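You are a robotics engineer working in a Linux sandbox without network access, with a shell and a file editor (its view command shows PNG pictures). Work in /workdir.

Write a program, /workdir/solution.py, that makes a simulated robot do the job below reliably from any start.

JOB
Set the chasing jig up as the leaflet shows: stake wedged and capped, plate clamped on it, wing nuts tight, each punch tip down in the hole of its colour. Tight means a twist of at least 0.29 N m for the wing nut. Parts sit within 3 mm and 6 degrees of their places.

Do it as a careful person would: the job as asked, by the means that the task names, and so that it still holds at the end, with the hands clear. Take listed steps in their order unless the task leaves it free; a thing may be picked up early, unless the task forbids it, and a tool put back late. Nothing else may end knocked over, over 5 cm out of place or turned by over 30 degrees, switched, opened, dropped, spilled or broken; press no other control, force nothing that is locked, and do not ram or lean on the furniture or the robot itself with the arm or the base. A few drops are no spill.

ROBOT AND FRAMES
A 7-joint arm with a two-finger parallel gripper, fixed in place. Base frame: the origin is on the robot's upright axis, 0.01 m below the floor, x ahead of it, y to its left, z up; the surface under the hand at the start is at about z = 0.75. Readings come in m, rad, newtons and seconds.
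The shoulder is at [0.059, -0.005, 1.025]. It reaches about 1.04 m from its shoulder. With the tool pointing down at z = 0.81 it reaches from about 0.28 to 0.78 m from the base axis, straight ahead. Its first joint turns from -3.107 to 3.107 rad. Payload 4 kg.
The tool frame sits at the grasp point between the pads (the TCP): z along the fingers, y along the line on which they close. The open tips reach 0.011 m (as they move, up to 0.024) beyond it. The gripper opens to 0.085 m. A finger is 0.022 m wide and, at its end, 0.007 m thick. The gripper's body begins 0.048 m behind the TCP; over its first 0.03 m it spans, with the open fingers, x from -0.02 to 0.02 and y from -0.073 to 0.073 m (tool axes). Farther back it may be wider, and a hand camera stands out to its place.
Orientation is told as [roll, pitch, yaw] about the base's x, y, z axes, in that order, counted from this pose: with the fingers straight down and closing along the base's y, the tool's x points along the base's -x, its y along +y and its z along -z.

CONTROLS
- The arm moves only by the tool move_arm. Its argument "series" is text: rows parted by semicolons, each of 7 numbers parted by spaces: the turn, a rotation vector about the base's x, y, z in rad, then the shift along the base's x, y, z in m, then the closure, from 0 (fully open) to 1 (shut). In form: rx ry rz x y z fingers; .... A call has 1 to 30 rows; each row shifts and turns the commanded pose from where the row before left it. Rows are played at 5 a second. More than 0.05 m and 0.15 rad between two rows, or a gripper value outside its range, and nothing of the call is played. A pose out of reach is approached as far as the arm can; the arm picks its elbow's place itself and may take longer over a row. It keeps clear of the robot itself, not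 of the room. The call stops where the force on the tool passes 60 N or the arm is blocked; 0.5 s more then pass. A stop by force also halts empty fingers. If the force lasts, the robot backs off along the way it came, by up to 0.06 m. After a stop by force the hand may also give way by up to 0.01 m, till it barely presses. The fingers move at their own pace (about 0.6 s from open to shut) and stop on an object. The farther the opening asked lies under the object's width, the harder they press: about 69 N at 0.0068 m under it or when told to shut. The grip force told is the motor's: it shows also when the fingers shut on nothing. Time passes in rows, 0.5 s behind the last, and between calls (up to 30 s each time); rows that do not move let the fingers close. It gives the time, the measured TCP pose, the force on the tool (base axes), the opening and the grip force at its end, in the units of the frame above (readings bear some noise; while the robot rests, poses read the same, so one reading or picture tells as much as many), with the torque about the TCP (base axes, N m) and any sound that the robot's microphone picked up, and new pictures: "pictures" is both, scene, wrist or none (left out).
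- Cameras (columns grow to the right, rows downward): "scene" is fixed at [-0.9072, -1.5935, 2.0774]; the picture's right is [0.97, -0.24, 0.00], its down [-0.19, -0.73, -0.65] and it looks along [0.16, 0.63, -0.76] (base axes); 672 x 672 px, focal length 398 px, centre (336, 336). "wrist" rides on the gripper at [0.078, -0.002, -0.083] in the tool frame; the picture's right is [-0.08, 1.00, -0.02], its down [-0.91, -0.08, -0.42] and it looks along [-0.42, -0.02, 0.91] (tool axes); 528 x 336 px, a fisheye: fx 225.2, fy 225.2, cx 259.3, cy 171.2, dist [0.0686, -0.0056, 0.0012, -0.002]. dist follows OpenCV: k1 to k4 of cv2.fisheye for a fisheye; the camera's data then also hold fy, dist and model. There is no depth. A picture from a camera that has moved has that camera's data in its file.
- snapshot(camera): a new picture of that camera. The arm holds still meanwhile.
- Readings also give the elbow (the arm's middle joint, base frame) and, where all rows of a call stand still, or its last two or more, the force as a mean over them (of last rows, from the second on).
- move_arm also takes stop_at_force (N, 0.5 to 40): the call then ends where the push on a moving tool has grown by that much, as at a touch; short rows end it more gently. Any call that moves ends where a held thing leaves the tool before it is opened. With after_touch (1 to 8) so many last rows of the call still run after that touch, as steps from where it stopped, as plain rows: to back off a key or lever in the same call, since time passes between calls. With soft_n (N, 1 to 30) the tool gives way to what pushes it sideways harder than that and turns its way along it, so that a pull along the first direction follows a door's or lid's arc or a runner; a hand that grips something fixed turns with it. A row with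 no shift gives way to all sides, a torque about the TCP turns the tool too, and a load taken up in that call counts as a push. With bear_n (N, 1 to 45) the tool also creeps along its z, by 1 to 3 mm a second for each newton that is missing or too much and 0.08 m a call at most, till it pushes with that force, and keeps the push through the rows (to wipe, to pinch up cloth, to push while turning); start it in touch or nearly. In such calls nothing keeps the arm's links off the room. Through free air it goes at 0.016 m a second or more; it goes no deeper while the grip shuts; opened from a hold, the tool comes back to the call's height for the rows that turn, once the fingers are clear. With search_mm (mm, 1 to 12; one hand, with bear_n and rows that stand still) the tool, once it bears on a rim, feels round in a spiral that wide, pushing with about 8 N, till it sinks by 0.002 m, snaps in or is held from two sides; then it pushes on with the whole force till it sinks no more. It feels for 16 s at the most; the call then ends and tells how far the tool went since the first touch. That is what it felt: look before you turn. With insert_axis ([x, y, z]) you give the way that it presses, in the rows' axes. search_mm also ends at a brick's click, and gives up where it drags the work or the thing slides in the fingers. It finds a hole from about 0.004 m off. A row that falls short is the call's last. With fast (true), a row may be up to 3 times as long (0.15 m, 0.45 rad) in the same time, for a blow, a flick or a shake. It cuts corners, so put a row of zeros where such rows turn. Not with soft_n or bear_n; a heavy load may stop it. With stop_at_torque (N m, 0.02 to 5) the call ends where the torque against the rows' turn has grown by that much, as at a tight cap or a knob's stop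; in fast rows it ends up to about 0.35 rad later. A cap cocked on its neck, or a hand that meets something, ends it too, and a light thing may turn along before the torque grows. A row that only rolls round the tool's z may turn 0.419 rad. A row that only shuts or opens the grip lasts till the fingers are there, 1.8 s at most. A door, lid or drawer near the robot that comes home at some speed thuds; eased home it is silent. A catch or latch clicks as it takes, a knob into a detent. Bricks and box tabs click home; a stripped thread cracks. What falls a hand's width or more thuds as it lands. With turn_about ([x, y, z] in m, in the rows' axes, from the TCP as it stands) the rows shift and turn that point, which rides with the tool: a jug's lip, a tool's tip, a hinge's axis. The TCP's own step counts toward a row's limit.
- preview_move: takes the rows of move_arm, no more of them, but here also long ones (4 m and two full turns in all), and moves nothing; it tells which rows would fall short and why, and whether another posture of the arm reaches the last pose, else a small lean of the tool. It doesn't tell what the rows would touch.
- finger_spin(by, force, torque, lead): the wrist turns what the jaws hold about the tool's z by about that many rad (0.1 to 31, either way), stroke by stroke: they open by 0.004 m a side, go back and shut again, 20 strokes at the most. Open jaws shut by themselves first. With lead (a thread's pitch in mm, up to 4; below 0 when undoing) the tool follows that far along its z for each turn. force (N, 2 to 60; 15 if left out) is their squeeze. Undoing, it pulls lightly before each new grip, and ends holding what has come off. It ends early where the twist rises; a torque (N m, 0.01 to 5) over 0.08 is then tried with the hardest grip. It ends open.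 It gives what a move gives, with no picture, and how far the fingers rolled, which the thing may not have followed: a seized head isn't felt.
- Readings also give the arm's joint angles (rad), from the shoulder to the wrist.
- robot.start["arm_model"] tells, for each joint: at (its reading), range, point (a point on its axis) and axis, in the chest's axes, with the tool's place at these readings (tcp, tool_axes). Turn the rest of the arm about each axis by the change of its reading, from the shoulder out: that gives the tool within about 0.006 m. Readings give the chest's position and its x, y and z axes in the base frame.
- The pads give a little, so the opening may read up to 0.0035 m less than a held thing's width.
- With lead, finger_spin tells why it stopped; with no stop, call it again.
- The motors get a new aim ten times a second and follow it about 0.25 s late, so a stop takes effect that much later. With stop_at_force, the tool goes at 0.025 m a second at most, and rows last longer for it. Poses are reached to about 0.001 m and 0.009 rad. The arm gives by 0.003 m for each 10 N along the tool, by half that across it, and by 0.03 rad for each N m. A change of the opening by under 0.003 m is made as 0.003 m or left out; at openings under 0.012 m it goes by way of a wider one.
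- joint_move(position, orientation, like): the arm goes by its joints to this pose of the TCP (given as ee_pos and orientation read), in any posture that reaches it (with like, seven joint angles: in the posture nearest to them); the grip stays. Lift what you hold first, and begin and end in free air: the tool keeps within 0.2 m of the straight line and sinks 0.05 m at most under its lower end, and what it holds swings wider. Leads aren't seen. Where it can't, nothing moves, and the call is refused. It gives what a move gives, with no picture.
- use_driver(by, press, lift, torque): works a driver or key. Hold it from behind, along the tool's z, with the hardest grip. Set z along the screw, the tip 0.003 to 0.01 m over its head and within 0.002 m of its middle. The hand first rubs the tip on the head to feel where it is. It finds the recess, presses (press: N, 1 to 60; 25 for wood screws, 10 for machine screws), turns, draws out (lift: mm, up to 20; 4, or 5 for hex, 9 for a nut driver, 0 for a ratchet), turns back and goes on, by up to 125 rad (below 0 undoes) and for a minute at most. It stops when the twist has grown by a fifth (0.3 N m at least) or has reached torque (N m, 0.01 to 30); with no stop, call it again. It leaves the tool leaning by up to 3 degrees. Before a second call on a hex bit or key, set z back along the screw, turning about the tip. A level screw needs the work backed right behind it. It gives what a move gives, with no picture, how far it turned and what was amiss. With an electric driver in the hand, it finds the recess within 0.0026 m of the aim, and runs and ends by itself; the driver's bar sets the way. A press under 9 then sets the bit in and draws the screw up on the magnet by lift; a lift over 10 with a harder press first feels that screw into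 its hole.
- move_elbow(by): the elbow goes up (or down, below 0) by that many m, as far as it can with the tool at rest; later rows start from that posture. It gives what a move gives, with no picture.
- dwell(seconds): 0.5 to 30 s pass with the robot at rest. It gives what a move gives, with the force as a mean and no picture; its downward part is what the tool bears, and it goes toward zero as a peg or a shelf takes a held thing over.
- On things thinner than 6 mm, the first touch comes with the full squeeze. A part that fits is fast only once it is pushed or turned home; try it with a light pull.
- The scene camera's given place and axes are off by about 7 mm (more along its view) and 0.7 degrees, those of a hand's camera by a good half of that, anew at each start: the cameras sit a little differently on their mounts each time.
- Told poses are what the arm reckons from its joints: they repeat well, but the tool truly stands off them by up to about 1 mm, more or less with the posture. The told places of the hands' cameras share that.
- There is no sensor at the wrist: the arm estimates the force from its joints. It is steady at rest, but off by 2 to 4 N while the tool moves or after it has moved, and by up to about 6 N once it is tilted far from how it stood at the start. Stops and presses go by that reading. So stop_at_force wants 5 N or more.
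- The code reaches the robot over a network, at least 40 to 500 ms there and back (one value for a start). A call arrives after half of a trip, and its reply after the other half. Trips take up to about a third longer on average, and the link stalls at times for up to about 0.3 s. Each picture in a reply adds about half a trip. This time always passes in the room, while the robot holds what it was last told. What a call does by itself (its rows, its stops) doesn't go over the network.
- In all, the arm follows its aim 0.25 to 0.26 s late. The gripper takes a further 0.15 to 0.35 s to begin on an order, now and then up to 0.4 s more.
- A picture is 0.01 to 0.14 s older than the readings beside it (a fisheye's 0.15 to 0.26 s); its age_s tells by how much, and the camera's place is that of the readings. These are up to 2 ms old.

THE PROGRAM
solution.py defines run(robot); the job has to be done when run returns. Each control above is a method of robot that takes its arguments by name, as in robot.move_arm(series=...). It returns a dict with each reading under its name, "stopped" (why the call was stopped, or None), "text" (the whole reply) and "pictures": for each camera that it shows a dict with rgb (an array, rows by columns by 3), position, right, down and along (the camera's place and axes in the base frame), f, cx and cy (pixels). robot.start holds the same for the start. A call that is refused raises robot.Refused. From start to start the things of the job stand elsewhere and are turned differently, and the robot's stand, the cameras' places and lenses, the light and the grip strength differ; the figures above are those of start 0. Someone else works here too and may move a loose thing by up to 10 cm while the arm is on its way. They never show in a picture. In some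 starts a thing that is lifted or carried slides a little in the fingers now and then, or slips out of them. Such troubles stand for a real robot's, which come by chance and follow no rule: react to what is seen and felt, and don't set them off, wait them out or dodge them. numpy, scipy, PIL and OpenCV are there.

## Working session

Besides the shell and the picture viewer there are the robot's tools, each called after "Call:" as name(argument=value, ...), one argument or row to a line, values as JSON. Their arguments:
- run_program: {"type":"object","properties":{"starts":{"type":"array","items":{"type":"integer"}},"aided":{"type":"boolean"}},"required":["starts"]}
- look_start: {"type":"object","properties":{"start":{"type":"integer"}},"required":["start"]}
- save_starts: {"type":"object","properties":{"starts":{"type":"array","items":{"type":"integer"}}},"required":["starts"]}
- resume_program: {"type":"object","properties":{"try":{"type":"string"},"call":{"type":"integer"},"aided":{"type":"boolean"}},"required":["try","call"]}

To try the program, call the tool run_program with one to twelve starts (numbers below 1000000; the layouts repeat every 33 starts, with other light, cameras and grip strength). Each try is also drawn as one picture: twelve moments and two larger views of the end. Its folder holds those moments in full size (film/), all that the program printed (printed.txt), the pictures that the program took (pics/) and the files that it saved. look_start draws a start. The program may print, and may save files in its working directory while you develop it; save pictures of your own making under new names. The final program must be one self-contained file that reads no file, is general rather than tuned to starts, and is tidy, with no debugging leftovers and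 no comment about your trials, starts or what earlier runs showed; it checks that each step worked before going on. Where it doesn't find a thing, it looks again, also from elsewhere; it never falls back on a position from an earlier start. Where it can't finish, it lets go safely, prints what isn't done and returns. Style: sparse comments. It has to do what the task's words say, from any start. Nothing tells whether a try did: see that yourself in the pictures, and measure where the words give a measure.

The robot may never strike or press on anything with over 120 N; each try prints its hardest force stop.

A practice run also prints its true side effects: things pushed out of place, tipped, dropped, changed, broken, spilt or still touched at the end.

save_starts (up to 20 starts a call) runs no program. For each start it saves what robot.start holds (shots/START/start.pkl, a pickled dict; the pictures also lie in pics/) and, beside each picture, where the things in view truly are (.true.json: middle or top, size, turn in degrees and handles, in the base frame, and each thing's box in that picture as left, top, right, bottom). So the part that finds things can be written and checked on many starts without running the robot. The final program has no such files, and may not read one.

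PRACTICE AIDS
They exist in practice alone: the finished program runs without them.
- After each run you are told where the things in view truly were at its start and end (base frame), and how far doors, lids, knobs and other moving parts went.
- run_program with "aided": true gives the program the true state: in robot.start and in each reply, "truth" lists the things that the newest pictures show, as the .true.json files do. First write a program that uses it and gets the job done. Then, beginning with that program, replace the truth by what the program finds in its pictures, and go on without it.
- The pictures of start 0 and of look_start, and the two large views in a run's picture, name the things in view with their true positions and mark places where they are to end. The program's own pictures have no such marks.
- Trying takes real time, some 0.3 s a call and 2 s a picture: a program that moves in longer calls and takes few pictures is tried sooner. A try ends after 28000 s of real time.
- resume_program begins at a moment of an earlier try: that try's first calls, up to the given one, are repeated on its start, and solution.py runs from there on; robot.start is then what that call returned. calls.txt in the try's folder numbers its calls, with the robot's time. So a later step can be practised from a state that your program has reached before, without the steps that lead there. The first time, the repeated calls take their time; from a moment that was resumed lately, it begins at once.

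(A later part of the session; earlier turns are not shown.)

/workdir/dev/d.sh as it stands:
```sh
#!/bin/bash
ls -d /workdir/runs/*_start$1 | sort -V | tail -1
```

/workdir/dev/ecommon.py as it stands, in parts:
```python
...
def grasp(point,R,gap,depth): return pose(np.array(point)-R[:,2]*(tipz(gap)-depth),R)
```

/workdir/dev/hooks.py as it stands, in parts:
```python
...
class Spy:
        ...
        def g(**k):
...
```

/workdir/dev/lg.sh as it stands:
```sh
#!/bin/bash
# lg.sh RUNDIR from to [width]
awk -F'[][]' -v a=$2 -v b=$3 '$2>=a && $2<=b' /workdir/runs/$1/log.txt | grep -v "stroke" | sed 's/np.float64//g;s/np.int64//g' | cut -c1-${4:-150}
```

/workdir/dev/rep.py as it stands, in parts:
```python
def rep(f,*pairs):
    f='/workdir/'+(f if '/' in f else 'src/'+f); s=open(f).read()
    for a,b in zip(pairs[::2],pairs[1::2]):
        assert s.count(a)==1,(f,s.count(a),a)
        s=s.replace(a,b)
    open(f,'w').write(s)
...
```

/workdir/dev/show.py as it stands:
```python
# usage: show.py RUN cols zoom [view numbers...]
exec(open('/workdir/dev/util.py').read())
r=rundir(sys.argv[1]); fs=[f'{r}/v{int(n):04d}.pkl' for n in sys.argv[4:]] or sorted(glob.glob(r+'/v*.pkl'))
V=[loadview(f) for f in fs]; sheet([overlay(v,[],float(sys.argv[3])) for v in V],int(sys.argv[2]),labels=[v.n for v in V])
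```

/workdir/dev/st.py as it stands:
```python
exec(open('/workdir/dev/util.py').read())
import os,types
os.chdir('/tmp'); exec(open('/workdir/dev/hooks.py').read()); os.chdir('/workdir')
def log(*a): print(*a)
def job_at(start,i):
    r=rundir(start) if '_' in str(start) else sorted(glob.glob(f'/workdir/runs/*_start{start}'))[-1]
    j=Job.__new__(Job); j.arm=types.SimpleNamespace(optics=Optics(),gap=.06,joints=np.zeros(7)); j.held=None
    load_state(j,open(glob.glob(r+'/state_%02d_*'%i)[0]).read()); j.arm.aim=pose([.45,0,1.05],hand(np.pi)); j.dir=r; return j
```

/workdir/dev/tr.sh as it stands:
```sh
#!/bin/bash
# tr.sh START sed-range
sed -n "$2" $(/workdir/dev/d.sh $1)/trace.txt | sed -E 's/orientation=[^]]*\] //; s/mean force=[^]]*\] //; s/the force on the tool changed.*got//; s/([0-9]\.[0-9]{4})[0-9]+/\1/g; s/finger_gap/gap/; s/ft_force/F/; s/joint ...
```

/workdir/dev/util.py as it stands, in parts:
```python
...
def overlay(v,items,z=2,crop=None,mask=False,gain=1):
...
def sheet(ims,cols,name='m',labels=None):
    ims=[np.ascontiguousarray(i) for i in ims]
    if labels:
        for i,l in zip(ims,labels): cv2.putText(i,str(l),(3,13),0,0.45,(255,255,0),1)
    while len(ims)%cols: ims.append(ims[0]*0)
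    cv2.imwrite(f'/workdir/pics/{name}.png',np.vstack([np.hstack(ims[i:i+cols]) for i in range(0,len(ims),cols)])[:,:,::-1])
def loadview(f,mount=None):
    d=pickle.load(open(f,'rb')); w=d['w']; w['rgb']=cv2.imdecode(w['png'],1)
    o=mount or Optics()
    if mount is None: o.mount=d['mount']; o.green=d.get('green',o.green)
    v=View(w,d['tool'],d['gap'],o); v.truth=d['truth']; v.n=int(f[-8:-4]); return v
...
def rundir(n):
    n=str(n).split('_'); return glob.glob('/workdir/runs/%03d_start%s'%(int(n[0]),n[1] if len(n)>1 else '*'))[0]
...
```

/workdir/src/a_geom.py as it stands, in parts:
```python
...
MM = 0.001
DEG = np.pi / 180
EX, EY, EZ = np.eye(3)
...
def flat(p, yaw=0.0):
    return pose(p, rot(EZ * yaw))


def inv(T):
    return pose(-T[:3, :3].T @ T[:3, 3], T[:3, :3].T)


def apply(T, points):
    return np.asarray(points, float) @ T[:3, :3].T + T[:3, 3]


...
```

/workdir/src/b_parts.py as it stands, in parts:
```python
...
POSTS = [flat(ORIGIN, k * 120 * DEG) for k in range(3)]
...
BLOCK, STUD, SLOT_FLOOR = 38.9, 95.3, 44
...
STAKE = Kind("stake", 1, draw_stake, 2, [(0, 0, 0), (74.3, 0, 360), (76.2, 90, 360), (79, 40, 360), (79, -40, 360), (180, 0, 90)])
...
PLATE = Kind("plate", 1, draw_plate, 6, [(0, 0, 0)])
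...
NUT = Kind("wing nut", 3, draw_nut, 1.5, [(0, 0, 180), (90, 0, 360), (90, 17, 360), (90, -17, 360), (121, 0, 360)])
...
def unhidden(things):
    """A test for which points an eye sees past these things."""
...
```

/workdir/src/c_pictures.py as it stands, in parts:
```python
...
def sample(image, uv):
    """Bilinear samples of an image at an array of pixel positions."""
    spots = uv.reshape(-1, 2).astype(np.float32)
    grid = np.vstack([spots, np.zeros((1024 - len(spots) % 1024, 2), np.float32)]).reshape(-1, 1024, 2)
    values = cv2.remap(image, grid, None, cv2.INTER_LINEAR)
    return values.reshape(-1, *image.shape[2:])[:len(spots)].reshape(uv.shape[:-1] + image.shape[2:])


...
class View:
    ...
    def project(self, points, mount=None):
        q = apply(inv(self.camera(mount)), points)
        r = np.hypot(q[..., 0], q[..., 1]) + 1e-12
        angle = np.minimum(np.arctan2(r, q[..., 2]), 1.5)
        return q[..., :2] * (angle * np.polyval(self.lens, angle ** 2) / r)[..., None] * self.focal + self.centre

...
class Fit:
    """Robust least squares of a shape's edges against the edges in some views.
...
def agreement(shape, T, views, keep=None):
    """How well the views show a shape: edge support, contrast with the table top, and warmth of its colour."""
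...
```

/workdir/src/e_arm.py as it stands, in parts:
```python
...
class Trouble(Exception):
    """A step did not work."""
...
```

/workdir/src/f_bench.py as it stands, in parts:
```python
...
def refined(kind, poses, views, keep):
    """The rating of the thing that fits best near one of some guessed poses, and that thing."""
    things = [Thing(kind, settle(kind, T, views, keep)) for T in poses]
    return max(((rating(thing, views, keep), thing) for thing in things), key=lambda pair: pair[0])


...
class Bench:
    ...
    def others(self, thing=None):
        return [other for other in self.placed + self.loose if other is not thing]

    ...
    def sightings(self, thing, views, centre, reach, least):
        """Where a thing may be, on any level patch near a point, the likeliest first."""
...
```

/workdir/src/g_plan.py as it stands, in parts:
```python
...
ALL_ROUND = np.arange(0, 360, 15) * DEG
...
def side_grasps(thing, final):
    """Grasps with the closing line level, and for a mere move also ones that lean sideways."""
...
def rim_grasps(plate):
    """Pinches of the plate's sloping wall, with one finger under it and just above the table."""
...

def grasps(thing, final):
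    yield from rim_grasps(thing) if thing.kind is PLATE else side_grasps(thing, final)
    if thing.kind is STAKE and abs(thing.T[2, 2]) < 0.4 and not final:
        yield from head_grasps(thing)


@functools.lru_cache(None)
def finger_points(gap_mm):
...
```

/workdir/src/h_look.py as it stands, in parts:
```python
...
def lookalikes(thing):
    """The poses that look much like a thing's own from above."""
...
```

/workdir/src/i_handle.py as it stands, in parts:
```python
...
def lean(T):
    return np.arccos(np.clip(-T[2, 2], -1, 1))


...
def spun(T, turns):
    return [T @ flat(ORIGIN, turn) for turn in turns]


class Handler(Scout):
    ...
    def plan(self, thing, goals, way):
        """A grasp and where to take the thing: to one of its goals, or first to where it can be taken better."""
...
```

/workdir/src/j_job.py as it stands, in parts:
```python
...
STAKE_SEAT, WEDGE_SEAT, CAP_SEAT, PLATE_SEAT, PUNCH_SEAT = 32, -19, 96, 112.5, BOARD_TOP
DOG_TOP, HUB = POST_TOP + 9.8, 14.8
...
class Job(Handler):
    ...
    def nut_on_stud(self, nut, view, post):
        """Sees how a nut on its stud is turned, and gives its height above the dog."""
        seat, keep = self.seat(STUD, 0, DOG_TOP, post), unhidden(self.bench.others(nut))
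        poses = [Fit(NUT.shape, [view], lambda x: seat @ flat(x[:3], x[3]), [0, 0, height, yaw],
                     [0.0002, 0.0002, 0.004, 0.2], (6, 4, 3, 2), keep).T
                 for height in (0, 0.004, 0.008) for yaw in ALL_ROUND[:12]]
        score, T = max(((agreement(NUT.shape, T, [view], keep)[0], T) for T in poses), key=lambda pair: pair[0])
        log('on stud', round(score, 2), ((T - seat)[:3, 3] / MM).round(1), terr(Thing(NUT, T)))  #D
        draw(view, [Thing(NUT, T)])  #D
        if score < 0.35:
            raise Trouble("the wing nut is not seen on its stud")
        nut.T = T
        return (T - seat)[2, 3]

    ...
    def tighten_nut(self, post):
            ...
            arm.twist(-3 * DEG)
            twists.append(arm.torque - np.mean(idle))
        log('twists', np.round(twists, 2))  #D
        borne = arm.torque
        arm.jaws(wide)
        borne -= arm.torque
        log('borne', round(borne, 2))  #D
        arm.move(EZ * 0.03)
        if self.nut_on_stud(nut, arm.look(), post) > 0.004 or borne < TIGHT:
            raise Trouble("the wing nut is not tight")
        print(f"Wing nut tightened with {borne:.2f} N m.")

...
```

```bash
cd /workdir && cat > /tmp/a.py <<'E'
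exec(open('/workdir/dev/util.py').read())
r=rundir('61_3011'); V=[loadview(f) for f in sorted(glob.glob(r+'/v*.pkl'))][:18]
p=np.array([0.295,0.218,0.77])
V=[v for v in V if sample(v.clear,v.project(p[None]))[0]>0.5]
sheet([overlay(v,[],2.5,crop=(p,50)) for v in V],5,labels=[v.n for v in V])
E
python3 /tmp/a.py; dev/lg.sh 061_start3016 440 900 190 | grep -v "ref \|jig shift"
```

```text
[471] twists [ 0.    0.   -0.05  0.07  0.18  0.43  0.81  0.98]
[472] borne 0.98
[474] on stud 0.51 [-0.  -0.1 -1.4] 
[474] ===== 13 start wing nut 2 t 931.2 cpu 105
[478] sighted wing nut 0.04 1.04 rest 0/0 0 
[478] plan wing nut 0.02
[482] hover wing nut 1.14 [ 0.  -0.6  0. ] 
[485] gripped wing nut 0.5 31.3 lean 0
[494] reseat wing nut 1.63 1.63 [ 0.3 -0.  -0.6] [-0.   0.4 -0. ]  gap 0.5
[497] pressed 4.9 [0.3 0.5 4.9] [ 0.   0.9 -0.2]
[499] searched -1.6 [ 1.6  3.2 -1.6] [ 0.9  1.7 -0.3]
[503] on stud 0.66 [ 0.2  0.  11.8] 
[503] ===== 14 tighten wing nut 2 t 980.3 cpu 107
[508] on stud 0.57 [0.1 0.5 5.5] 
[578] twists [0.   0.   0.07 0.13 0.3  0.62 0.94]
[579] borne 0.88
[581] on stud 0.5 [0.2 0.1 3.1] 
[581] ===== 15 start wing nut 3 t 1125.9 cpu 108
[585] sighted wing nut 0.04 1.03 rest 90/0 0 
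[587]   slant rest 90/0 
[587] plan wing nut inf
[587]   detour righted 2.79
[591] hover wing nut 1.04 [-0.4 -0.   0. ] 
[593] gripped wing nut 0.5 30.4 lean 40
[602] reseat wing nut 1.51 1.39 [-0.2  0.2 -0.2] [ 0.   1.3 -0.1]  gap 0.5
[603] set down -2.1
[608] sighted wing nut 0.04 1.12 rest 0/0 0 
[608] plan wing nut 0.01
[612] hover wing nut 1.17 [-1.5 -0.3  0. ] 
[615] gripped wing nut 0.5 30.4 lean 0
[624] reseat wing nut 1.61 1.62 [-0.2 -0.1 -0.3] [-0.  0.  0.]  gap 0.5
[627] pressed -1.3 [-0.2  1.1 -1.3] [-2.8  4.3  4.1]
[631] on stud 0.35 [0.  0.  8.5] 
[631] TROUBLE the wing nut is not seen on its stud
[633] TROUBLE the wing nut is not where it was
[636] sighted wing nut 0.16 0.73 rest 0/0 25 
[651] sighted wing nut 0.16 0.73 rest 0/0 25 
[680] stock [('punch stand', (0.98)), ('punch', (0)), ('punch', (3)), ('punch', (2)), ('punch', (1)), ('keeper', (0.87)), ('wing nut', 0.49)]
[682] TROUBLE the wing nut is not where it was
[684] sighted wing nut 0.16 0.66 rest 0/0 79 
[711] stock [('punch stand', (0.96)), ('punch', (0)), ('punch', (3)), ('punch', (2)), ('punch', (1)), ('keeper', (0.83)), ('wing nut', 0.47)]
[728] stock [('punch stand', (0.98)), ('punch', (0)), ('punch', (3)), ('punch', (2)), ('punch', (1)), ('keeper', (0.85)), ('wing nut', 0.47)]
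[730] TROUBLE the wing nut is not where it was
[732] sighted wing nut 0.16 0.66 rest 90/-17 79 
[734] sighted wing nut 0.04 0.62 rest 0/0 79 
[736] sighted wing nut 0.04 0.63 rest 0/0 25 
[740] sighted wing nut 0.04 0.69 rest 0/0 79 
[744] sighted wing nut 0.16 0.72 rest 0/0 25 
[748] sighted wing nut 0.04 0.6 rest 0/0 25 
[752] sighted wing nut 0.16 0.72 rest 0/0 25 
[754] sighted wing nut 0.16 0.72 rest 0/0 25 
[775] stock [('keeper', (0.96)), ('punch stand', (0.91)), ('punch', (0)), ('punch', (3)), ('punch', (2)), ('punch', (1)), ('wing nut', 0.45)]
[777] TROUBLE the wing nut is not where it was
[779] sighted wing nut 0.16 0.7 rest 0/0 25 
[788] sighted wing nut 0.04 0.64 rest 0/0 25 
[793] sighted wing nut 0.16 0.67 rest 0/0 25 
[795] sighted wing nut 0.04 0.66 rest 121/0 79 
[801] sighted wing nut 0.16 0.6 rest 0/0 25 
[803] sighted wing nut 0.04 0.66 rest 0/0 25 
[805] TROUBLE the wing nut is not where it was
[807] sighted wing nut 0.16 0.69 rest 0/0 25 
[815] sighted wing nut 0.04 0.7 rest 0/0 25 
[820] sighted wing nut 0.16 0.67 rest 0/0 25 
[822] sighted wing nut 0.04 0.64 rest 90/-17 25 
[824] sighted wing nut 0.04 0.61 rest 90/-17 25 
[842] stock [('punch stand', (0.97)), ('punch', (0)), ('punch', (3)), ('punch', (2)), ('punch', (1)), ('keeper', (0.88)), ('wing nut', (0.42))]
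[846] TROUBLE the wing nut is not where it was
[848] sighted wing nut 0.16 0.67 rest 90/17 25 
[852] sighted wing nut 0.04 0.56 rest 90/17 42 
[854] sighted wing nut 0.04 0.56 rest 0/0 42 
[856] sighted wing nut 0.04 0.63 rest 0/0 42 
[858] sighted wing nut 0.04 0.55 rest 121/0 42 
[860] sighted wing nut 0.04 0.55 rest 0/0 42 
[862] sighted wing nut 0.04 0.56 rest 121/0 42 
[864]   slant rest 90/-17 
[864] plan wing nut inf
[864]   detour righted 4.8
[870] hover wing nut 0.37 [ 1.9 -0.  -0. ] 
[870] TROUBLE the wing nut is not where it was
[873] sighted wing nut 0.16 0.66 rest 0/0 42 
[875] sighted wing nut 0.04 0.57 rest 121/0 42 
[877] sighted wing nut 0.04 0.57 rest 121/0 42 
[879] sighted wing nut 0.04 0.54 rest 0/0 42 
[881] sighted wing nut 0.04 0.61 rest 121/0 42 
[883] sighted wing nut 0.04 0.58 rest 0/0 42 
[883] plan wing nut 0.02
[886] hover wing nut 0.13 [0.9 0.1 0. ] 
[886] TROUBLE the wing nut is not where it was
[889] sighted wing nut 0.16 0.64 rest 121/0 42 
[891] sighted wing nut 0.04 0.57 rest 0/0 42 
[893] sighted wing nut 0.04 0.61 rest 90/17 42 
[895] sighted wing nut 0.04 0.59 rest 0/0 42 
[897] sighted wing nut 0.04 0.57 rest 90/-17 42 
[899] sighted wing nut 0.04 0.56 rest 121/0 42 
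```

View /workdir/pics/m.png

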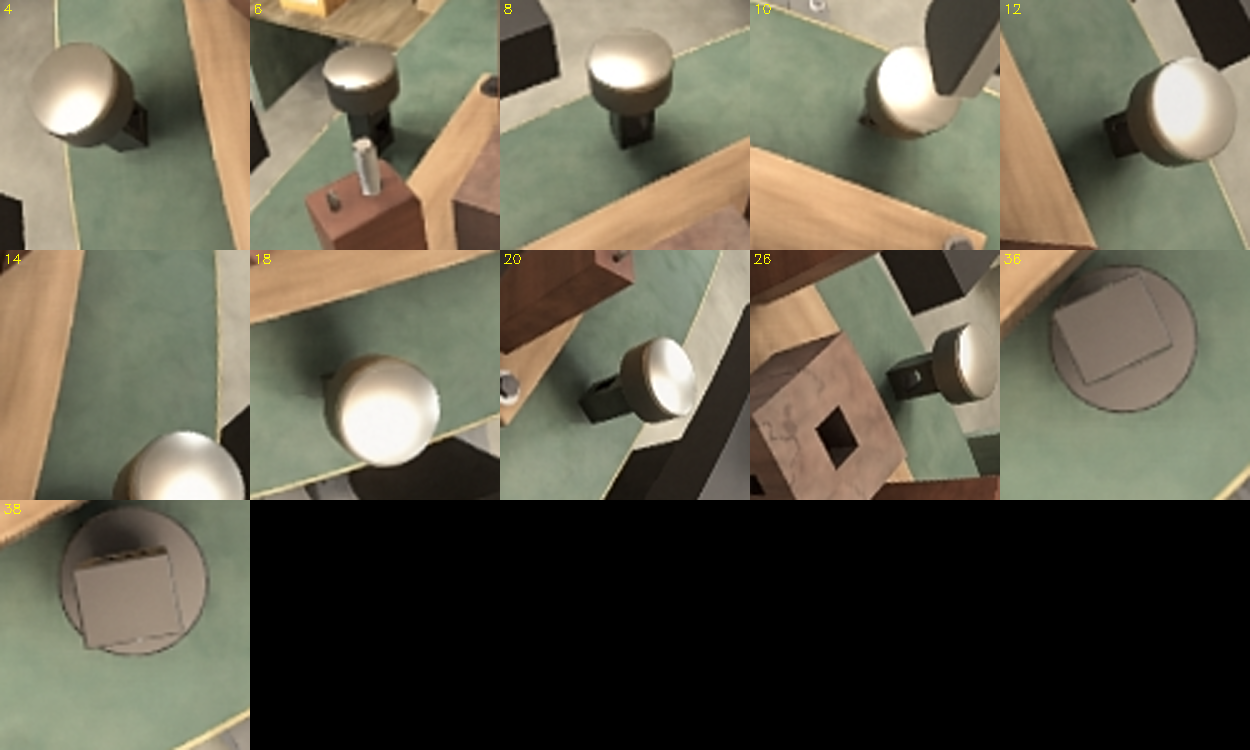

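```bash
cd /workdir && dev/tr.sh 3011 '26,38p' 330; python3 dev/show.py 61_3016 2 1.3 624 631 633 581
```

```text
26 move_arm {'pictures': 'wrist', 'n': 1, 'd': [0.0, 0.0, 0.0], 'g': 85.0} -> ee_pos=[0.619, 0.024, 0.9751] F=[-0.4, -0.2, -0.6] torque=[0.03, 0.1, 0.04] gap=0.0853 g=0.1 q=[-0.052, 0.588, -0.016, 1.288, -0.155, 1.189, 1.143] joints allow=[4.712, -2.618]
27 joint_move {'position': [0.6385, -0.2238, 0.9649], 'orientation': [0.0, 0.3490, -2.3561], 'like': [-0.5352, 0.7346, 8.3564e-17, 1.0985, -0.3580, 1.2392, 1.4264]} -> ee_pos=[0.6389, -0.2227, 0.9648] F=[-0.5, -1.9, -0.2] torque=[0.11, 0.03, -0.03] gap=0.0853 g=0.0 q=[-0.536, 0.737, -0.002, 1.094, -0.354, 1.244, 1.428]
28 move_arm {'pictures': 'wrist', 'n': 1, 'd': [0.0, 0.0, 0.0], 'g': 85.0} -> ee_pos=[0.6386, -0.2242, 0.965] F=[-0.5, -1.8, -0.4] torque=[0.03, 0.07, -0.04] gap=0.0853 g=0.0 q=[-0.538, 0.737, -0.002, 1.093, -0.354, 1.246, 1.429] joints allow=[4.887, -2.269]
29 joint_move {'position': [0.4014, -0.2784, 0.9649], 'orientation': [0.0, 0.3490, -2.3561], 'like': [-0.9243, 0.4131, -0.0, 1.6719, -0.3827, 1.1361, 1.8864]} -> ee_pos=[0.4009, -0.2785, 0.965] F=[-0.7, -0.4, 0.5] torque=[-0.06, 0.08, -0.12] gap=0.0853 g=0.2 q=[-0.939, 0.414, -0.017, 1.672, -0.374, 1.136, 1.885]
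30 move_arm {'pictures': 'wrist', 'n': 1, 'd': [0.0, 0.0, 0.0], 'g': 85.0} -> ee_pos=[0.4014, -0.2784, 0.9648] F=[-0.6, -0.8, 0.4] torque=[-0.04, 0.05, -0.14] gap=0.0853 g=0.0 q=[-0.937, 0.415, -0.017, 1.669, -0.372, 1.138, 1.883] joints allow=[5.585, -2.618]
31 joint_move {'position': [0.3390, -0.0967, 0.9649], 'orientation': [0.0, 0.3490, -1.5707], 'like': [-0.6279, 0.2101, 6.2931e-18, 1.9734, -0.3033, 1.1851, 2.3457]} -> ee_pos=[0.3392, -0.0964, 0.9655] F=[0.2, -0.6, 0.2] torque=[-0.17, 0.36, -0.15] gap=0.0853 g=0.0 q=[-0.637, 0.209, -0.012, 1.97, -0.297, 1.189, 2.342]
32 move_arm {'pictures': 'wrist', 'n': 1, 'd': [0.0, 0.0, 0.0], 'g': 85.0} -> ee_pos=[0.3394, -0.0967, 0.9653] F=[0.3, -0.4, 0.3] torque=[-0.2, 0.37, -0.14] gap=0.0853 g=0.0 q=[-0.639, 0.213, -0.01, 1.969, -0.297, 1.19, 2.342] joints allow=[5.585, -0.698]
33 joint_move {'position': [0.3637, 0.0381, 0.9393], 'orientation': [-0.0003, 0.3511, -1.1767], 'like': [-0.1765, 0.2613, -0.0049, 2.0054, -0.3316, 1.0922, 2.3224]} -> ee_pos=[0.3637, 0.0386, 0.9389] F=[0.8, 0.2, 0.8] torque=[-0.17, 0.24, 0.01] gap=0.0853 g=0.0 q=[-0.22, 0.26, -0.056, 2.007, -0.318, 1.084, 2.307]
34 joint_move {'position': [0.3224, 0.1739, 0.9137], 'orientation': [-5.5511e-17, 0.3490, -0.7853], 'like': [0.2858, 0.3096, 5.2870e-17, 2.0418, -0.3662, 0.9944, 2.3029]} -> ee_pos=[0.3217, 0.1747, 0.9134] F=[-0.3, 0.1, 0.7] torque=[-0.11, 0.02, -0.06] gap=0.0853 g=0.0 q=[0.253, 0.311, -0.038, 2.042, -0.354, 0.99, 2.293]
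35 move_arm {'n': 3, 'd': [0.0, 0.0, -60.0], 'g': 85.0} -> ee_pos=[0.322, 0.1735, 0.8533] F=[-1.2, -2.2, 2.0] torque=[0.2, -0.02, -0.25] gap=0.0853 g=0.0 q=[0.227, 0.438, -0.066, 2.121, -0.398, 0.796, 2.375] joints allow=[6.283, -2.618]
36 move_arm {'pictures': 'wrist', 'n': 1, 'd': [0.0, 0.0, 0.0], 'g': 85.0} -> ee_pos=[0.3222, 0.1735, 0.8538] F=[-1.1, -2.0, 1.5] torque=[0.2, -0.01, -0.23] gap=0.0853 g=0.0 q=[0.229, 0.436, -0.066, 2.121, -0.398, 0.794, 2.375] joints allow=[6.283, -2.618]
37 joint_move {'position': [0.3566, 0.1720, 0.8537], 'orientation': [0.0, 0.3490, -0.5235], 'like': [0.2976, 0.5216, -1.1111e-16, 1.9444, -0.3145, 0.9426, 2.5403]} -> ee_pos=[0.3567, 0.1725, 0.8534] F=[-0.9, -0.8, 1.9] torque=[-0.08, 0.02, -0.27] gap=0.0853 g=0.1 q=[0.279, 0.524, -0.024, 1.943, -0.298, 0.941, 2.529]
38 move_arm {'pictures': 'wrist', 'n': 1, 'd': [0.0, 0.0, 0.0], 'g': 85.0} -> ee_pos=[0.3569, 0.1723, 0.8536] F=[-0.8, -0.4, 1.8] torque=[-0.12, 0.03, -0.25] gap=0.0853 g=0.2 q=[0.279, 0.522, -0.024, 1.944, -0.298, 0.939, 2.527] joints allow=[6.283, -2.094]
```

View /workdir/pics/m.png

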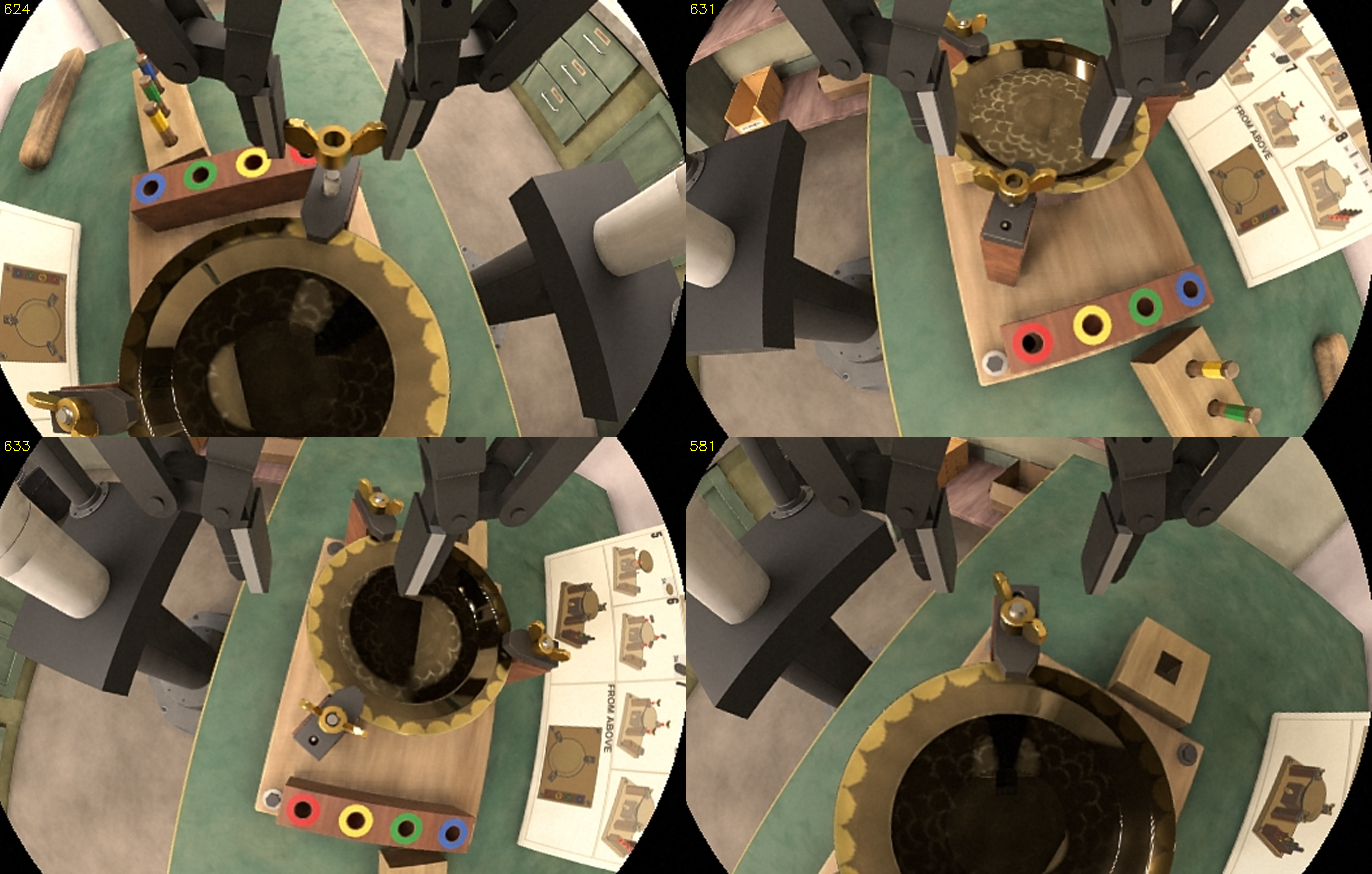

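```bash
cd /workdir && cat runs/05[0-9]*/log.txt runs/06*/log.txt | grep "on stud" | awk '{print $4}' | sort -n | awk '{a[NR]=$1} END{print NR; for(i=1;i<=25;i++) printf a[i]" "; print ""; print a[int(NR*.05)],a[int(NR*.1)],a[int(NR*.25)],a[int(NR*.5)],a[int(NR*.9)]}'; for k in stake wedge cap dog punch plate; do echo -n "$k: "; cat runs/05[0-9]*/log.txt runs/06*/log.txt | grep "confirm $k" | awk '{print $4}' | sort -n | awk '{a[NR]=$1} END{printf NR": "; for(i=1;i<=12;i++) printf a[i]" "; print "|",a[int(NR*.5)]}'; done; sed -n 95,216p src/c_pictures.py
```

```text
390
0.35 0.44 0.45 0.46 0.48 0.48 0.48 0.49 0.5 0.5 0.5 0.5 0.5 0.5 0.5 0.51 0.51 0.51 0.51 0.52 0.52 0.52 0.52 0.53 0.53 
0.51 0.54 0.58 0.61 0.67
stake: 45: 0.55 0.56 0.6 0.62 0.62 0.64 0.67 0.67 0.68 0.7 0.7 0.71 | 0.75
wedge: 47: 0.27 0.3 0.44 0.46 0.51 0.52 0.52 0.52 0.53 0.53 0.54 0.59 | 0.8
cap: 44: 0.75 0.76 0.77 0.78 0.78 0.78 0.79 0.79 0.79 0.79 0.8 0.81 | 0.82
dog: 134: -0.13 0.58 0.6 0.6 0.63 0.63 0.63 0.66 0.67 0.67 0.67 0.67 | 0.78
punch: 163: 0.29 0.42 0.5 0.52 0.53 0.54 0.54 0.55 0.55 0.56 0.56 0.57 | 0.84
plate: 18: 0.85 0.85 0.85 0.87 0.91 0.92 0.93 0.93 0.93 0.94 0.94 0.95 | 0.93
    def clear(self):
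        rows, cols = np.indices(self.rgb.shape[:2])
        clear = np.hypot(cols - self.centre[0], rows - self.centre[1]) < 254
        clear[:2] = clear[-2:] = clear[:, :2] = clear[:, -2:] = False
        fingers = [apply(self.tool, s) for s in gripper_solids(self.gap)]
        return (clear & ~self.cover(fingers, 3 if self.optics.mount.any() else 16)).astype(np.float32)

    def edges(self):
        return edge_field(self.rgb)

    def table_colour(self):
        """The chroma of the greenest of the large even areas."""
        rgb = cv2.blur(self.rgb, (5, 5))
        colours = chroma(rgb[(self.clear > 0) & (rgb.max(axis=2) < 200)])[::7]
        colour = np.median(colours[colours[:, 0] < np.percentile(colours[:, 0], 12)], axis=0)
        for _ in range(5):
            colour = np.average(colours, axis=0, weights=(norm(colours - colour) < 0.07) + 1e-9)
        return colour

    def oddness(self):
        """How unlike the table top each pixel is; the top itself stays under about 1."""
        rgb = cv2.GaussianBlur(self.rgb, (0, 0), 0.8)
        tint, light = norm(chroma(rgb) - self.optics.green), np.log(rgb[..., 1] + 4)
        plain = (tint < 0.07) * self.clear + np.float32(1e-4)
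        usual = cv2.blur(light * plain, (41, 41)) / cv2.blur(plain, (41, 41))
        return np.minimum(np.hypot(tint / 0.08, (light - usual) / 0.4) + (rgb.min(axis=2) > 210), 4).astype(np.float32)

    def foreign(self, uv):
        return np.clip(sample(self.oddness, uv) - 0.75, 0, 1)

    def trace(self, shape, T, keep=None, mount=None):
        """A shape's visible edge points: their indices, which are outline, their pixels and directions."""
        eye = self.camera(mount)[:3, 3]
        index, outline = shape.visible(apply(np.linalg.inv(T), eye))
        points = apply(T, shape.points[index])
        uv = self.project(points, mount)
        along = unit(self.project(apply(T, shape.points[index] + shape.tangents[index] * 1e-4), mount) - uv)
        use = (sample(self.clear, uv) > 0.99) & (keep(points, eye) if keep else True)
        return index[use], outline[use], uv[use], along[use]

    def find_edges(self, uv, along, reach):
        """For model edge pixels: the picture's edge nearby, its normal and a weight."""
        normal = along[:, ::-1] * [1, -1]
        offsets = np.arange(-reach - 1, reach + 1.01, 0.5)
        spots = uv[:, None] + offsets[:, None] * normal[:, None]
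        profile = sum(sample(self.rgb, spots + k * along[:, None]) for k in (-1, 0, 1)) / 3
        slope = norm(ndimage.gaussian_filter1d(profile, 1.3, axis=1, order=1, mode="nearest")) * 2
        left, middle, right = slope[:, :-2], slope[:, 1:-1], slope[:, 2:]
        offsets = offsets[1:-1]
        merit = np.sqrt(middle) * ((middle >= left) & (middle > right)) * np.exp(-(offsets / reach) ** 2)
        best = np.arange(len(uv)), merit.argmax(axis=1)
        bend = np.minimum(left[best] - 2 * middle[best] + right[best], -1e-6)
        offset = offsets[best[1]] + np.clip(0.25 * (left[best] - right[best]) / bend, -0.5, 0.5)
        weight = np.clip((middle[best] - 2) / 8, 0, 1) * (merit[best] > 0)
        found = uv + offset[:, None] * normal
        return found, normal, weight * (sample(self.clear, found) > 0.99)


class Fit:
    """Robust least squares of a shape's edges against the edges in some views.

    `place(x)` gives the shape's pose for parameters x, and `spread` how far each is expected to lie
    from its first value. With `calibrate`, the last six parameters are the camera mount.
    """

    def __init__(self, shape, views, place, first, spread, reaches, keep=None, calibrate=False):
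        def errors(x):
            T, mount = place(x), x[-6:] if calibrate else None
            return np.concatenate([((view.project(apply(T, points), mount) - found) * normal).sum(1)
                                   for view, points, found, normal, _ in matches])

        first, spread = np.array(first, float), np.array(spread, float)
        self.x, self.quality = first, 0.0
        for reach in reaches:
            matches = []
            for view in views:
                index, _, uv, along = view.trace(shape, place(self.x), keep, self.x[-6:] if calibrate else None)
                if len(index) > 5:
                    matches.append((view, shape.points[index], *view.find_edges(uv, along, reach)))
            if not matches:
                break
            strength, misfit = np.concatenate([m[4] for m in matches]), errors(self.x)
            J = np.array([errors(self.x + d) - misfit for d in np.diag(spread * 1e-4)]).T * 1e4
            step = np.zeros(len(first))
            for tolerance in np.array([1.0, 0.5, 0.3, 0.25]) * reach:
                weight = strength / (1 + ((misfit + J @ step) / tolerance) ** 2) ** 2
                H = J.T @ (J * weight[:, None]) + np.eye(len(first))
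                step = -np.linalg.solve(H, J.T @ (weight * misfit) + (self.x - first) / spread)
            self.x = self.x + step * spread
            self.quality = np.mean((np.abs(misfit + J @ step) < 0.8) & (strength > 0.1))
        self.T = place(self.x)


def imprint(shape, T, view, keep):
    """A copy of a shape whose edge points lie exactly where a view shows them."""
    index, _, uv, along = view.trace(shape, T, keep)
    found, _, weight = view.find_edges(uv, along, 2.5)
    index, found, shape = index[weight > 0.3], found[weight > 0.3], copy.deepcopy(shape)
    distances = norm(apply(T, shape.points[index]) - view.eye)
    shape.points[index] = apply(inv(T), view.eye + view.rays(found) * distances[:, None])
    return shape


def agreement(shape, T, views, keep=None):
    """How well the views show a shape: edge support, contrast with the table top, and warmth of its colour."""
    support, weights, contrast, warmth = [], [], [], []
    for view in views:
        index, outline, uv, along = view.trace(shape, T, keep)
        angle = 2 * np.arctan2(along[:, 0], along[:, 1])
        support.extend((sample(view.edges, uv) * np.c_[np.cos(angle), np.sin(angle)]).sum(1))
        weights.extend(np.where(outline, 1, 0.4))
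        normal = along[:, ::-1] * [1, -1]
        bulge = view.project(apply(T, shape.points[index] + (shape.face1 + shape.face2)[index] * 1e-4)) - uv
        out = (2.5 * normal * np.sign((bulge * normal).sum(1))[:, None])[outline]
        contrast.extend(view.foreign(uv[outline] - out) - view.foreign(uv[outline] + 1.4 * out))
        warmth.extend(chroma(sample(view.rgb, uv[outline] - out)) - view.optics.green)
    if len(contrast) < 10:
        return 0.0, 0.0, np.zeros(2)
    return np.average(support, weights=weights), np.mean(contrast), np.median(warmth, axis=0)
```

```bash
cd /workdir && cat > /tmp/a.py <<'E'
exec(open('/workdir/dev/st.py').read())
import re
def fitn(j,view,post,nut=None):
    seat, keep = j.seat(STUD, 0, DOG_TOP, post), unhidden([t for t in j.bench.placed if t.kind is not NUT])
    poses = [Fit(NUT.shape, [view], lambda x: seat @ flat(x[:3], x[3]), [0, 0, height, yaw],[0.0002, 0.0002, 0.004, 0.2], (6, 4, 3, 2), keep).T for height in (0, 0.004, 0.008) for yaw in ALL_ROUND[:12]]
    a,T=max(((agreement(NUT.shape, T, [view], keep), T) for T in poses), key=lambda pair: pair[0][0])
    return round(a[0],2),a[2].round(2),round((T-seat)[2,3]/MM,1)
for s in ['61_3016','61_3012','61_3013','61_3014','61_3015','61_3017','61_3018','61_3019','61_3020','61_3021']:
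    j=job_at(s,11); L=open(j.dir+'/log.txt').read()
    neg=[int(n) for n in re.findall(r'\[(\d+)\] confirm dog',L)][-3:]
    pos=[int(n) for n in re.findall(r'\[(\d+)\] ===== 1[246] ',L)]+([631] if s=='61_3016' else [])
    print(s,'neg',*[fitn(j,loadview(f'{j.dir}/v{n:04d}.pkl'),p) for n,p in zip(neg,POSTS)])
    print(s,'pos',*[fitn(j,loadview(f'{j.dir}/v{n:04d}.pkl'),p) for n,p in zip(pos,POSTS)])
E
python3 /tmp/a.py | sed 's/np.float64//g;s/array//g;s/, dtype=float32//g'
```

```text
61_3016 neg (0.0, ([0., 0.]), (0.0)) ((0.19), ([0.19, 0.11]), (8.7)) ((0.11), ([0.25, 0.07]), (3.8))
61_3016 pos ((0.66), ([ 0.46, -0.59]), (8.6)) ((0.66), ([ 0.44, -0.57]), (11.8)) ((0.35), ([ 0.46, -0.58]), (8.5))
61_3012 neg ((0.24), ([0.18, 0.02]), (11.0)) ((0.13), ([0.18, 0.1 ]), (-4.6)) ((0.12), ([0.16, 0.13]), (6.5))
61_3012 pos ((0.63), ([ 0.38, -0.53]), (7.7)) ((0.69), ([ 0.37, -0.51]), (7.8)) ((0.62), ([ 0.38, -0.52]), (7.0))
61_3013 neg ((0.27), ([0.23, 0.09]), (10.9)) ((0.08), ([0.21, 0.13]), (10.6)) ((0.15), ([0.25, 0.13]), (4.4))
61_3013 pos ((0.65), ([ 0.45, -0.56]), (5.1)) ((0.68), ([ 0.45, -0.53]), (5.3)) ((0.65), ([ 0.49, -0.51]), (5.5))
61_3014 neg ((0.18), ([0.2 , 0.06]), (8.8)) ((0.16), ([0.19, 0.01]), (12.0)) ((0.25), ([0.23, 0.04]), (-1.2))
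61_3014 pos ((0.56), ([ 0.38, -0.49]), (7.4)) ((0.66), ([ 0.37, -0.47]), (8.8)) ((0.56), ([ 0.39, -0.5 ]), (9.1))
61_3015 neg ((0.24), ([ 0.2 , -0.01]), (11.9)) ((0.14), ([0.19, 0.04]), (-3.9)) ((0.16), ([0.19, 0.07]), (11.8))
61_3015 pos ((0.56), ([ 0.33, -0.63]), (8.0)) ((0.66), ([ 0.35, -0.66]), (7.9)) ((0.53), ([ 0.37, -0.62]), (7.6))
61_3017 neg ((0.21), ([0.2 , 0.17]), (11.9)) ((0.11), ([0.19, 0.19]), (11.1)) ((0.12), ([0.18, 0.22]), (3.8))
61_3017 pos ((0.6), ([ 0.5 , -0.42]), (7.5)) ((0.61), ([ 0.46, -0.39]), (5.9)) ((0.57), ([ 0.46, -0.41]), (8.0))
61_3018 neg ((0.31), ([0.18, 0.05]), (12.4)) ((0.18), ([0.19, 0.01]), (10.7)) ((0.11), ([0.15, 0.1 ]), (11.0))
61_3018 pos ((0.61), ([ 0.4 , -0.57]), (8.5)) ((0.64), ([ 0.39, -0.51]), (8.3)) ((0.57), ([ 0.41, -0.54]), (8.2))
61_3019 neg ((0.2), ([0.16, 0.02]), (5.3)) ((0.12), ([0.16, 0.1 ]), (-3.7)) ((0.14), ([0.14, 0.12]), (8.9))
61_3019 pos ((0.67), ([ 0.39, -0.82]), (7.3)) ((0.7), ([ 0.34, -0.78]), (7.6)) ((0.58), ([ 0.37, -0.79]), (7.6))
61_3020 neg ((0.23), ([0.24, 0.11]), (12.6)) ((0.1), ([0.2 , 0.12]), (11.2)) ((0.15), ([0.31, 0.1 ]), (-3.3))
61_3020 pos ((0.61), ([ 0.41, -0.75]), (8.9)) ((0.68), ([ 0.41, -0.77]), (8.0)) ((0.62), ([ 0.41, -0.76]), (9.1))
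61_3021 neg ((0.25), ([0.21, 0.17]), (11.8)) ((0.13), ([0.33, 0.15]), (-2.8)) ((0.17), ([0.19, 0.24]), (9.9))
61_3021 pos ((0.64), ([ 0.4, -0.6]), (7.3)) ((0.72), ([ 0.39, -0.64]), (6.1)) ((0.62), ([ 0.39, -0.61]), (7.6))
```

```bash
cd /workdir && cat runs/05[0-9]*/log.txt runs/06*/log.txt | grep -A1 "borne" | grep "on stud" | sed 's/[][]/ /g' | awk '{print $7}' | sort -n | awk '{a[NR]=$1} END{print NR; for(i=NR-15;i<=NR;i++) printf a[i]" "; print ""; print a[1],a[int(NR*.1)],a[int(NR*.5)],a[int(NR*.9)]}'; grep -B4 -A9 "not tight" runs/05[5-9]*/log.txt runs/06*/log.txt | grep -v stroke | sed 's/runs.//;s/.log.txt//' | cut -c1-150 | head -60
```

```text
131
0.8 0.8 0.9 0.9 0.9 1. 1. 1. 1.1 1.1 1.4 1.8 2.5 3.1 4.9 5.5 
-1.6 -0.7 0. 0.8
059_start3007-[591] twists [ 0.    0.   -0.02  0.03  0.08  0.1   0.07  0.07  0.09  0.06  0.    0.03  0.09  0.06  0.05  0.08  0.15  0.1   0.06  0.13  0
059_start3007-[592] borne 0.0
059_start3007-[594] on stud 0.63 [-0.2  0.1  4.9] 
059_start3007:[594] TROUBLE the wing nut is not tight
059_start3007-[599] on stud 0.6 [ 0.1 -0.   5.6] 
--
061_start3014-[438] twists [ 0.    0.   -0.03  0.11  0.01  0.13  0.11 -0.07 -0.08  0.07 -0.1  -0.01  0.22  0.01  0.13 -0.    0.03  0.11  0.17  0.08  0
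061_start3014-[439] borne 0.02
061_start3014-[441] on stud 0.57 [-0.2 -0.1  1.1] 
061_start3014:[441] TROUBLE the wing nut is not tight
061_start3014-[445] on stud 0.55 [-0.4 -0.   3.2] 
061_start3014-[468] twists [0.   0.   0.26 0.46 0.73 0.66]
061_start3014-[469] borne 0.65
061_start3014-[471] on stud 0.56 [ 0.2 -0.1  1.8] 
061_start3014-[471] ===== 13 start wing nut 2 t 959.5 cpu 74
```

```bash
cd /workdir && python3 - <<'E'
exec(open('/workdir/dev/rep.py').read())
rep('/workdir/src/g_plan.py','''def grasps(thing, final):
    yield from rim_grasps(thing) if thing.kind is PLATE else side_grasps(thing, final)
''','''def grasps(thing, final):
    def clears_palm(grasp):
        x, _, z = apply(grasp.hold, thing.kind.hull).T
        return not ((z < -0.042) & (abs(x) < 0.025) | (z < -0.06) & (abs(x) < 0.045)).any()

    yield from rim_grasps(thing) if thing.kind is PLATE else filter(clears_palm, side_grasps(thing, final))
''')
rep('/workdir/src/j_job.py','''        score, T = max(((agreement(NUT.shape, T, [view], keep)[0], T) for T in poses), key=lambda pair: pair[0])
''','''        (support, _, colour), T = max(((agreement(NUT.shape, T, [view], keep), T) for T in poses), key=lambda pair: pair[0][0])
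        score = support + 0.25 * min(colour[0] - colour[1], 1)
''','if score < 0.35:\n            raise Trouble("the wing nut is not seen','if score < 0.48:\n            raise Trouble("the wing nut is not seen',
'post) > 0.004 or borne','post) > 0.004 + self.leniency / 40 or borne')
E
cat dev/rep.py | head -20; cat > /tmp/a.py <<'E'
exec(open('/workdir/dev/st.py').read())
j=job_at('61_3011',2); s=[t for t in j.bench.loose if t.kind is STAKE][0]
keep=unhidden(j.bench.others(s))
for n in (36,38,72,94,118,137,193,209):
    v=loadview(f'{j.dir}/v{n:04d}.pkl')
    f=j.bench.sightings(s,[v],np.array([.304,.21,.77]),0.04,0.3)
    print(n,agreement(STAKE.shape,f[0].T,[v],keep))
s.T=f[0].T
goals=spun(j.seat(0, 0, STAKE_SEAT), (0, np.pi))
t=time.time(); g,T,fin=j.plan(s,goals,-EZ); print(time.time()-t)
print(lean(g.tool)/DEG,g.tool,T,lean(T@inv(g.hold))/DEG,g.width,g.hold)
E
python3 /tmp/a.py | sed 's/np.float64//g;s/array//g;s/, dtype=float32//g'
```

```text
def rep(f,*pairs):
    f='/workdir/'+(f if '/' in f else 'src/'+f); s=open(f).read()
    for a,b in zip(pairs[::2],pairs[1::2]):
        assert s.count(a)==1,(f,s.count(a),a)
        s=s.replace(a,b)
    open(f,'w').write(s)
def cut(f,a,b,new):
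    """replace from the start of a up to the start of b (None: the end)"""
    f='/workdir/'+(f if '/' in f else 'src/'+f); s=open(f).read()
    assert s.count(a)==1,(f,s.count(a),a)
    i=s.index(a); j=s.index(b,i+1) if b else len(s)
    open(f,'w').write(s[:i]+new+s[j:])
sighted stake 0.04 0.75 rest 180/0 0 
36 ((0.5453519990893532), np.float32(0.40414646), ([0.1953, 0.0702]))
sighted stake 0.04 0.69 rest 180/0 0 
38 ((0.438152519642553), np.float32(0.49412975), ([0.1974, 0.0711]))
sighted stake 0.04 0.7 rest 180/0 0 
72 ((0.49386434550595093), np.float32(0.40846), ([0.2009, 0.0711]))
sighted stake 0.04 0.7 rest 180/0 0 
94 ((0.4624870990218836), np.float32(0.46519786), ([0.1978, 0.071 ]))
sighted stake 0.04 0.71 rest 180/0 0 
118 ((0.5050948471876234), np.float32(0.4182651), ([0.2026, 0.0701]))
sighted stake 0.04 0.64 rest 180/0 0 
137 ((0.4113618296172918), np.float32(0.45509273), ([0.2013, 0.0709]))
sighted stake 0.04 0.72 rest 180/0 0 
193 ((0.5135641841074552), np.float32(0.4139534), ([0.2029, 0.0724]))
sighted stake 0.04 0.62 rest 180/0 0 
209 ((0.43634822444272214), np.float32(0.37293467), ([0.1954, 0.0675]))
plan stake inf
  detour crosswise 2.35
0.9155895709991455
0.0 [[-0.9963  0.0863  0.      0.3041]
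 [ 0.0863  0.9963  0.      0.2099]
 [ 0.      0.     -1.      0.7578]
 [ 0.      0.      0.      1.    ]] [[-0.9963  0.0863  0.0002  0.4676]
 [ 0.0863  0.9963 -0.      0.4003]
 [-0.0002  0.     -1.      0.8096]
 [ 0.      0.      0.      1.    ]] 0.01113176562939005 0.05027752625229074 [[ 1.     -0.     -0.      0.    ]
 [ 0.      1.      0.      0.    ]
 [ 0.     -0.      1.     -0.0518]
 [ 0.      0.      0.      1.    ]]Traceback (most recent call last):
  File "<stdin>", line 2, in <module>
  File "<string>", line 2, in rep
FileNotFoundError: [Errno 2] No such file or directory: '/workdir//workdir/src/g_plan.py'
```

```bash
cd /workdir && python3 - <<'E'
exec(open('/workdir/dev/rep.py').read())
rep('g_plan.py','''def grasps(thing, final):
    yield from rim_grasps(thing) if thing.kind is PLATE else side_grasps(thing, final)
''','''def grasps(thing, final):
    def clears_palm(grasp):
        x, _, z = apply(grasp.hold, thing.kind.hull).T
        return not ((z < -0.042) & (abs(x) < 0.025) | (z < -0.06) & (abs(x) < 0.045)).any()

    yield from rim_grasps(thing) if thing.kind is PLATE else filter(clears_palm, side_grasps(thing, final))
''')
rep('j_job.py','''        score, T = max(((agreement(NUT.shape, T, [view], keep)[0], T) for T in poses), key=lambda pair: pair[0])
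''','''        (support, _, colour), T = max(((agreement(NUT.shape, T, [view], keep), T) for T in poses), key=lambda pair: pair[0][0])
        score = support + 0.25 * min(colour[0] - colour[1], 1)
''','if score < 0.35:\n            raise Trouble("the wing nut is not seen','if score < 0.48:\n            raise Trouble("the wing nut is not seen',
'post) > 0.004 or borne','post) > 0.004 + self.leniency / 40 or borne')
E
cat > /tmp/a.py <<'E'
exec(open('/workdir/dev/st.py').read())
j=job_at('61_3011',2); s=[t for t in j.bench.loose if t.kind is STAKE][0]
keep=unhidden(j.bench.others(s))
v=loadview(f'{j.dir}/v0072.pkl')
s.T=j.bench.sightings(s,[v],np.array([.304,.21,.77]),0.04,0.3)[0].T
V=[v for v in map(loadview,sorted(glob.glob(j.dir+'/v007*.pkl')))]; print([v.n for v in V])
sc,t=refined(STAKE,lookalikes(s),V,keep); s.T=t.T; print(sc)
V+=[loadview(f'{j.dir}/v0084.pkl')]
sheet([overlay(v,[(STAKE.shape,s.T,1)],3,crop=(s.middle,75)) for v in V],3)
goals=spun(j.seat(0, 0, STAKE_SEAT), (0, np.pi))
t=time.time(); g,T,fin=j.plan(s,goals,-EZ); print(time.time()-t)
print(lean(g.tool)/DEG,g.tool,T,lean(T@inv(g.hold))/DEG,g.width,g.hold)
E
python3 /tmp/a.py | sed 's/np.float64//g;s/array//g;s/, dtype=float32//g'
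```

```text
sighted stake 0.04 0.7 rest 180/0 0 
[72, 77, 79]
0.8241527490759555
plan stake inf
  detour crosswise 5.07
0.30072498321533203
39.999999999959996 [[-0.7348  0.2825  0.6166  0.2985]
 [ 0.2164  0.9593 -0.1816  0.2127]
 [-0.6428  0.     -0.766   0.7584]
 [ 0.      0.      0.      1.    ]] [[-0.0045  0.7243 -0.6895  0.4939]
 [ 0.0047  0.6895  0.7242  0.3727]
 [ 1.     -0.     -0.0065  0.7589]
 [ 0.      0.      0.      1.    ]] 49.628871950855284 0.05027752625229073 [[ 0.766  -0.      0.6428 -0.0375]
 [ 0.      1.     -0.      0.    ]
 [-0.6428  0.      0.766  -0.0354]
 [ 0.      0.      0.      1.    ]]
```

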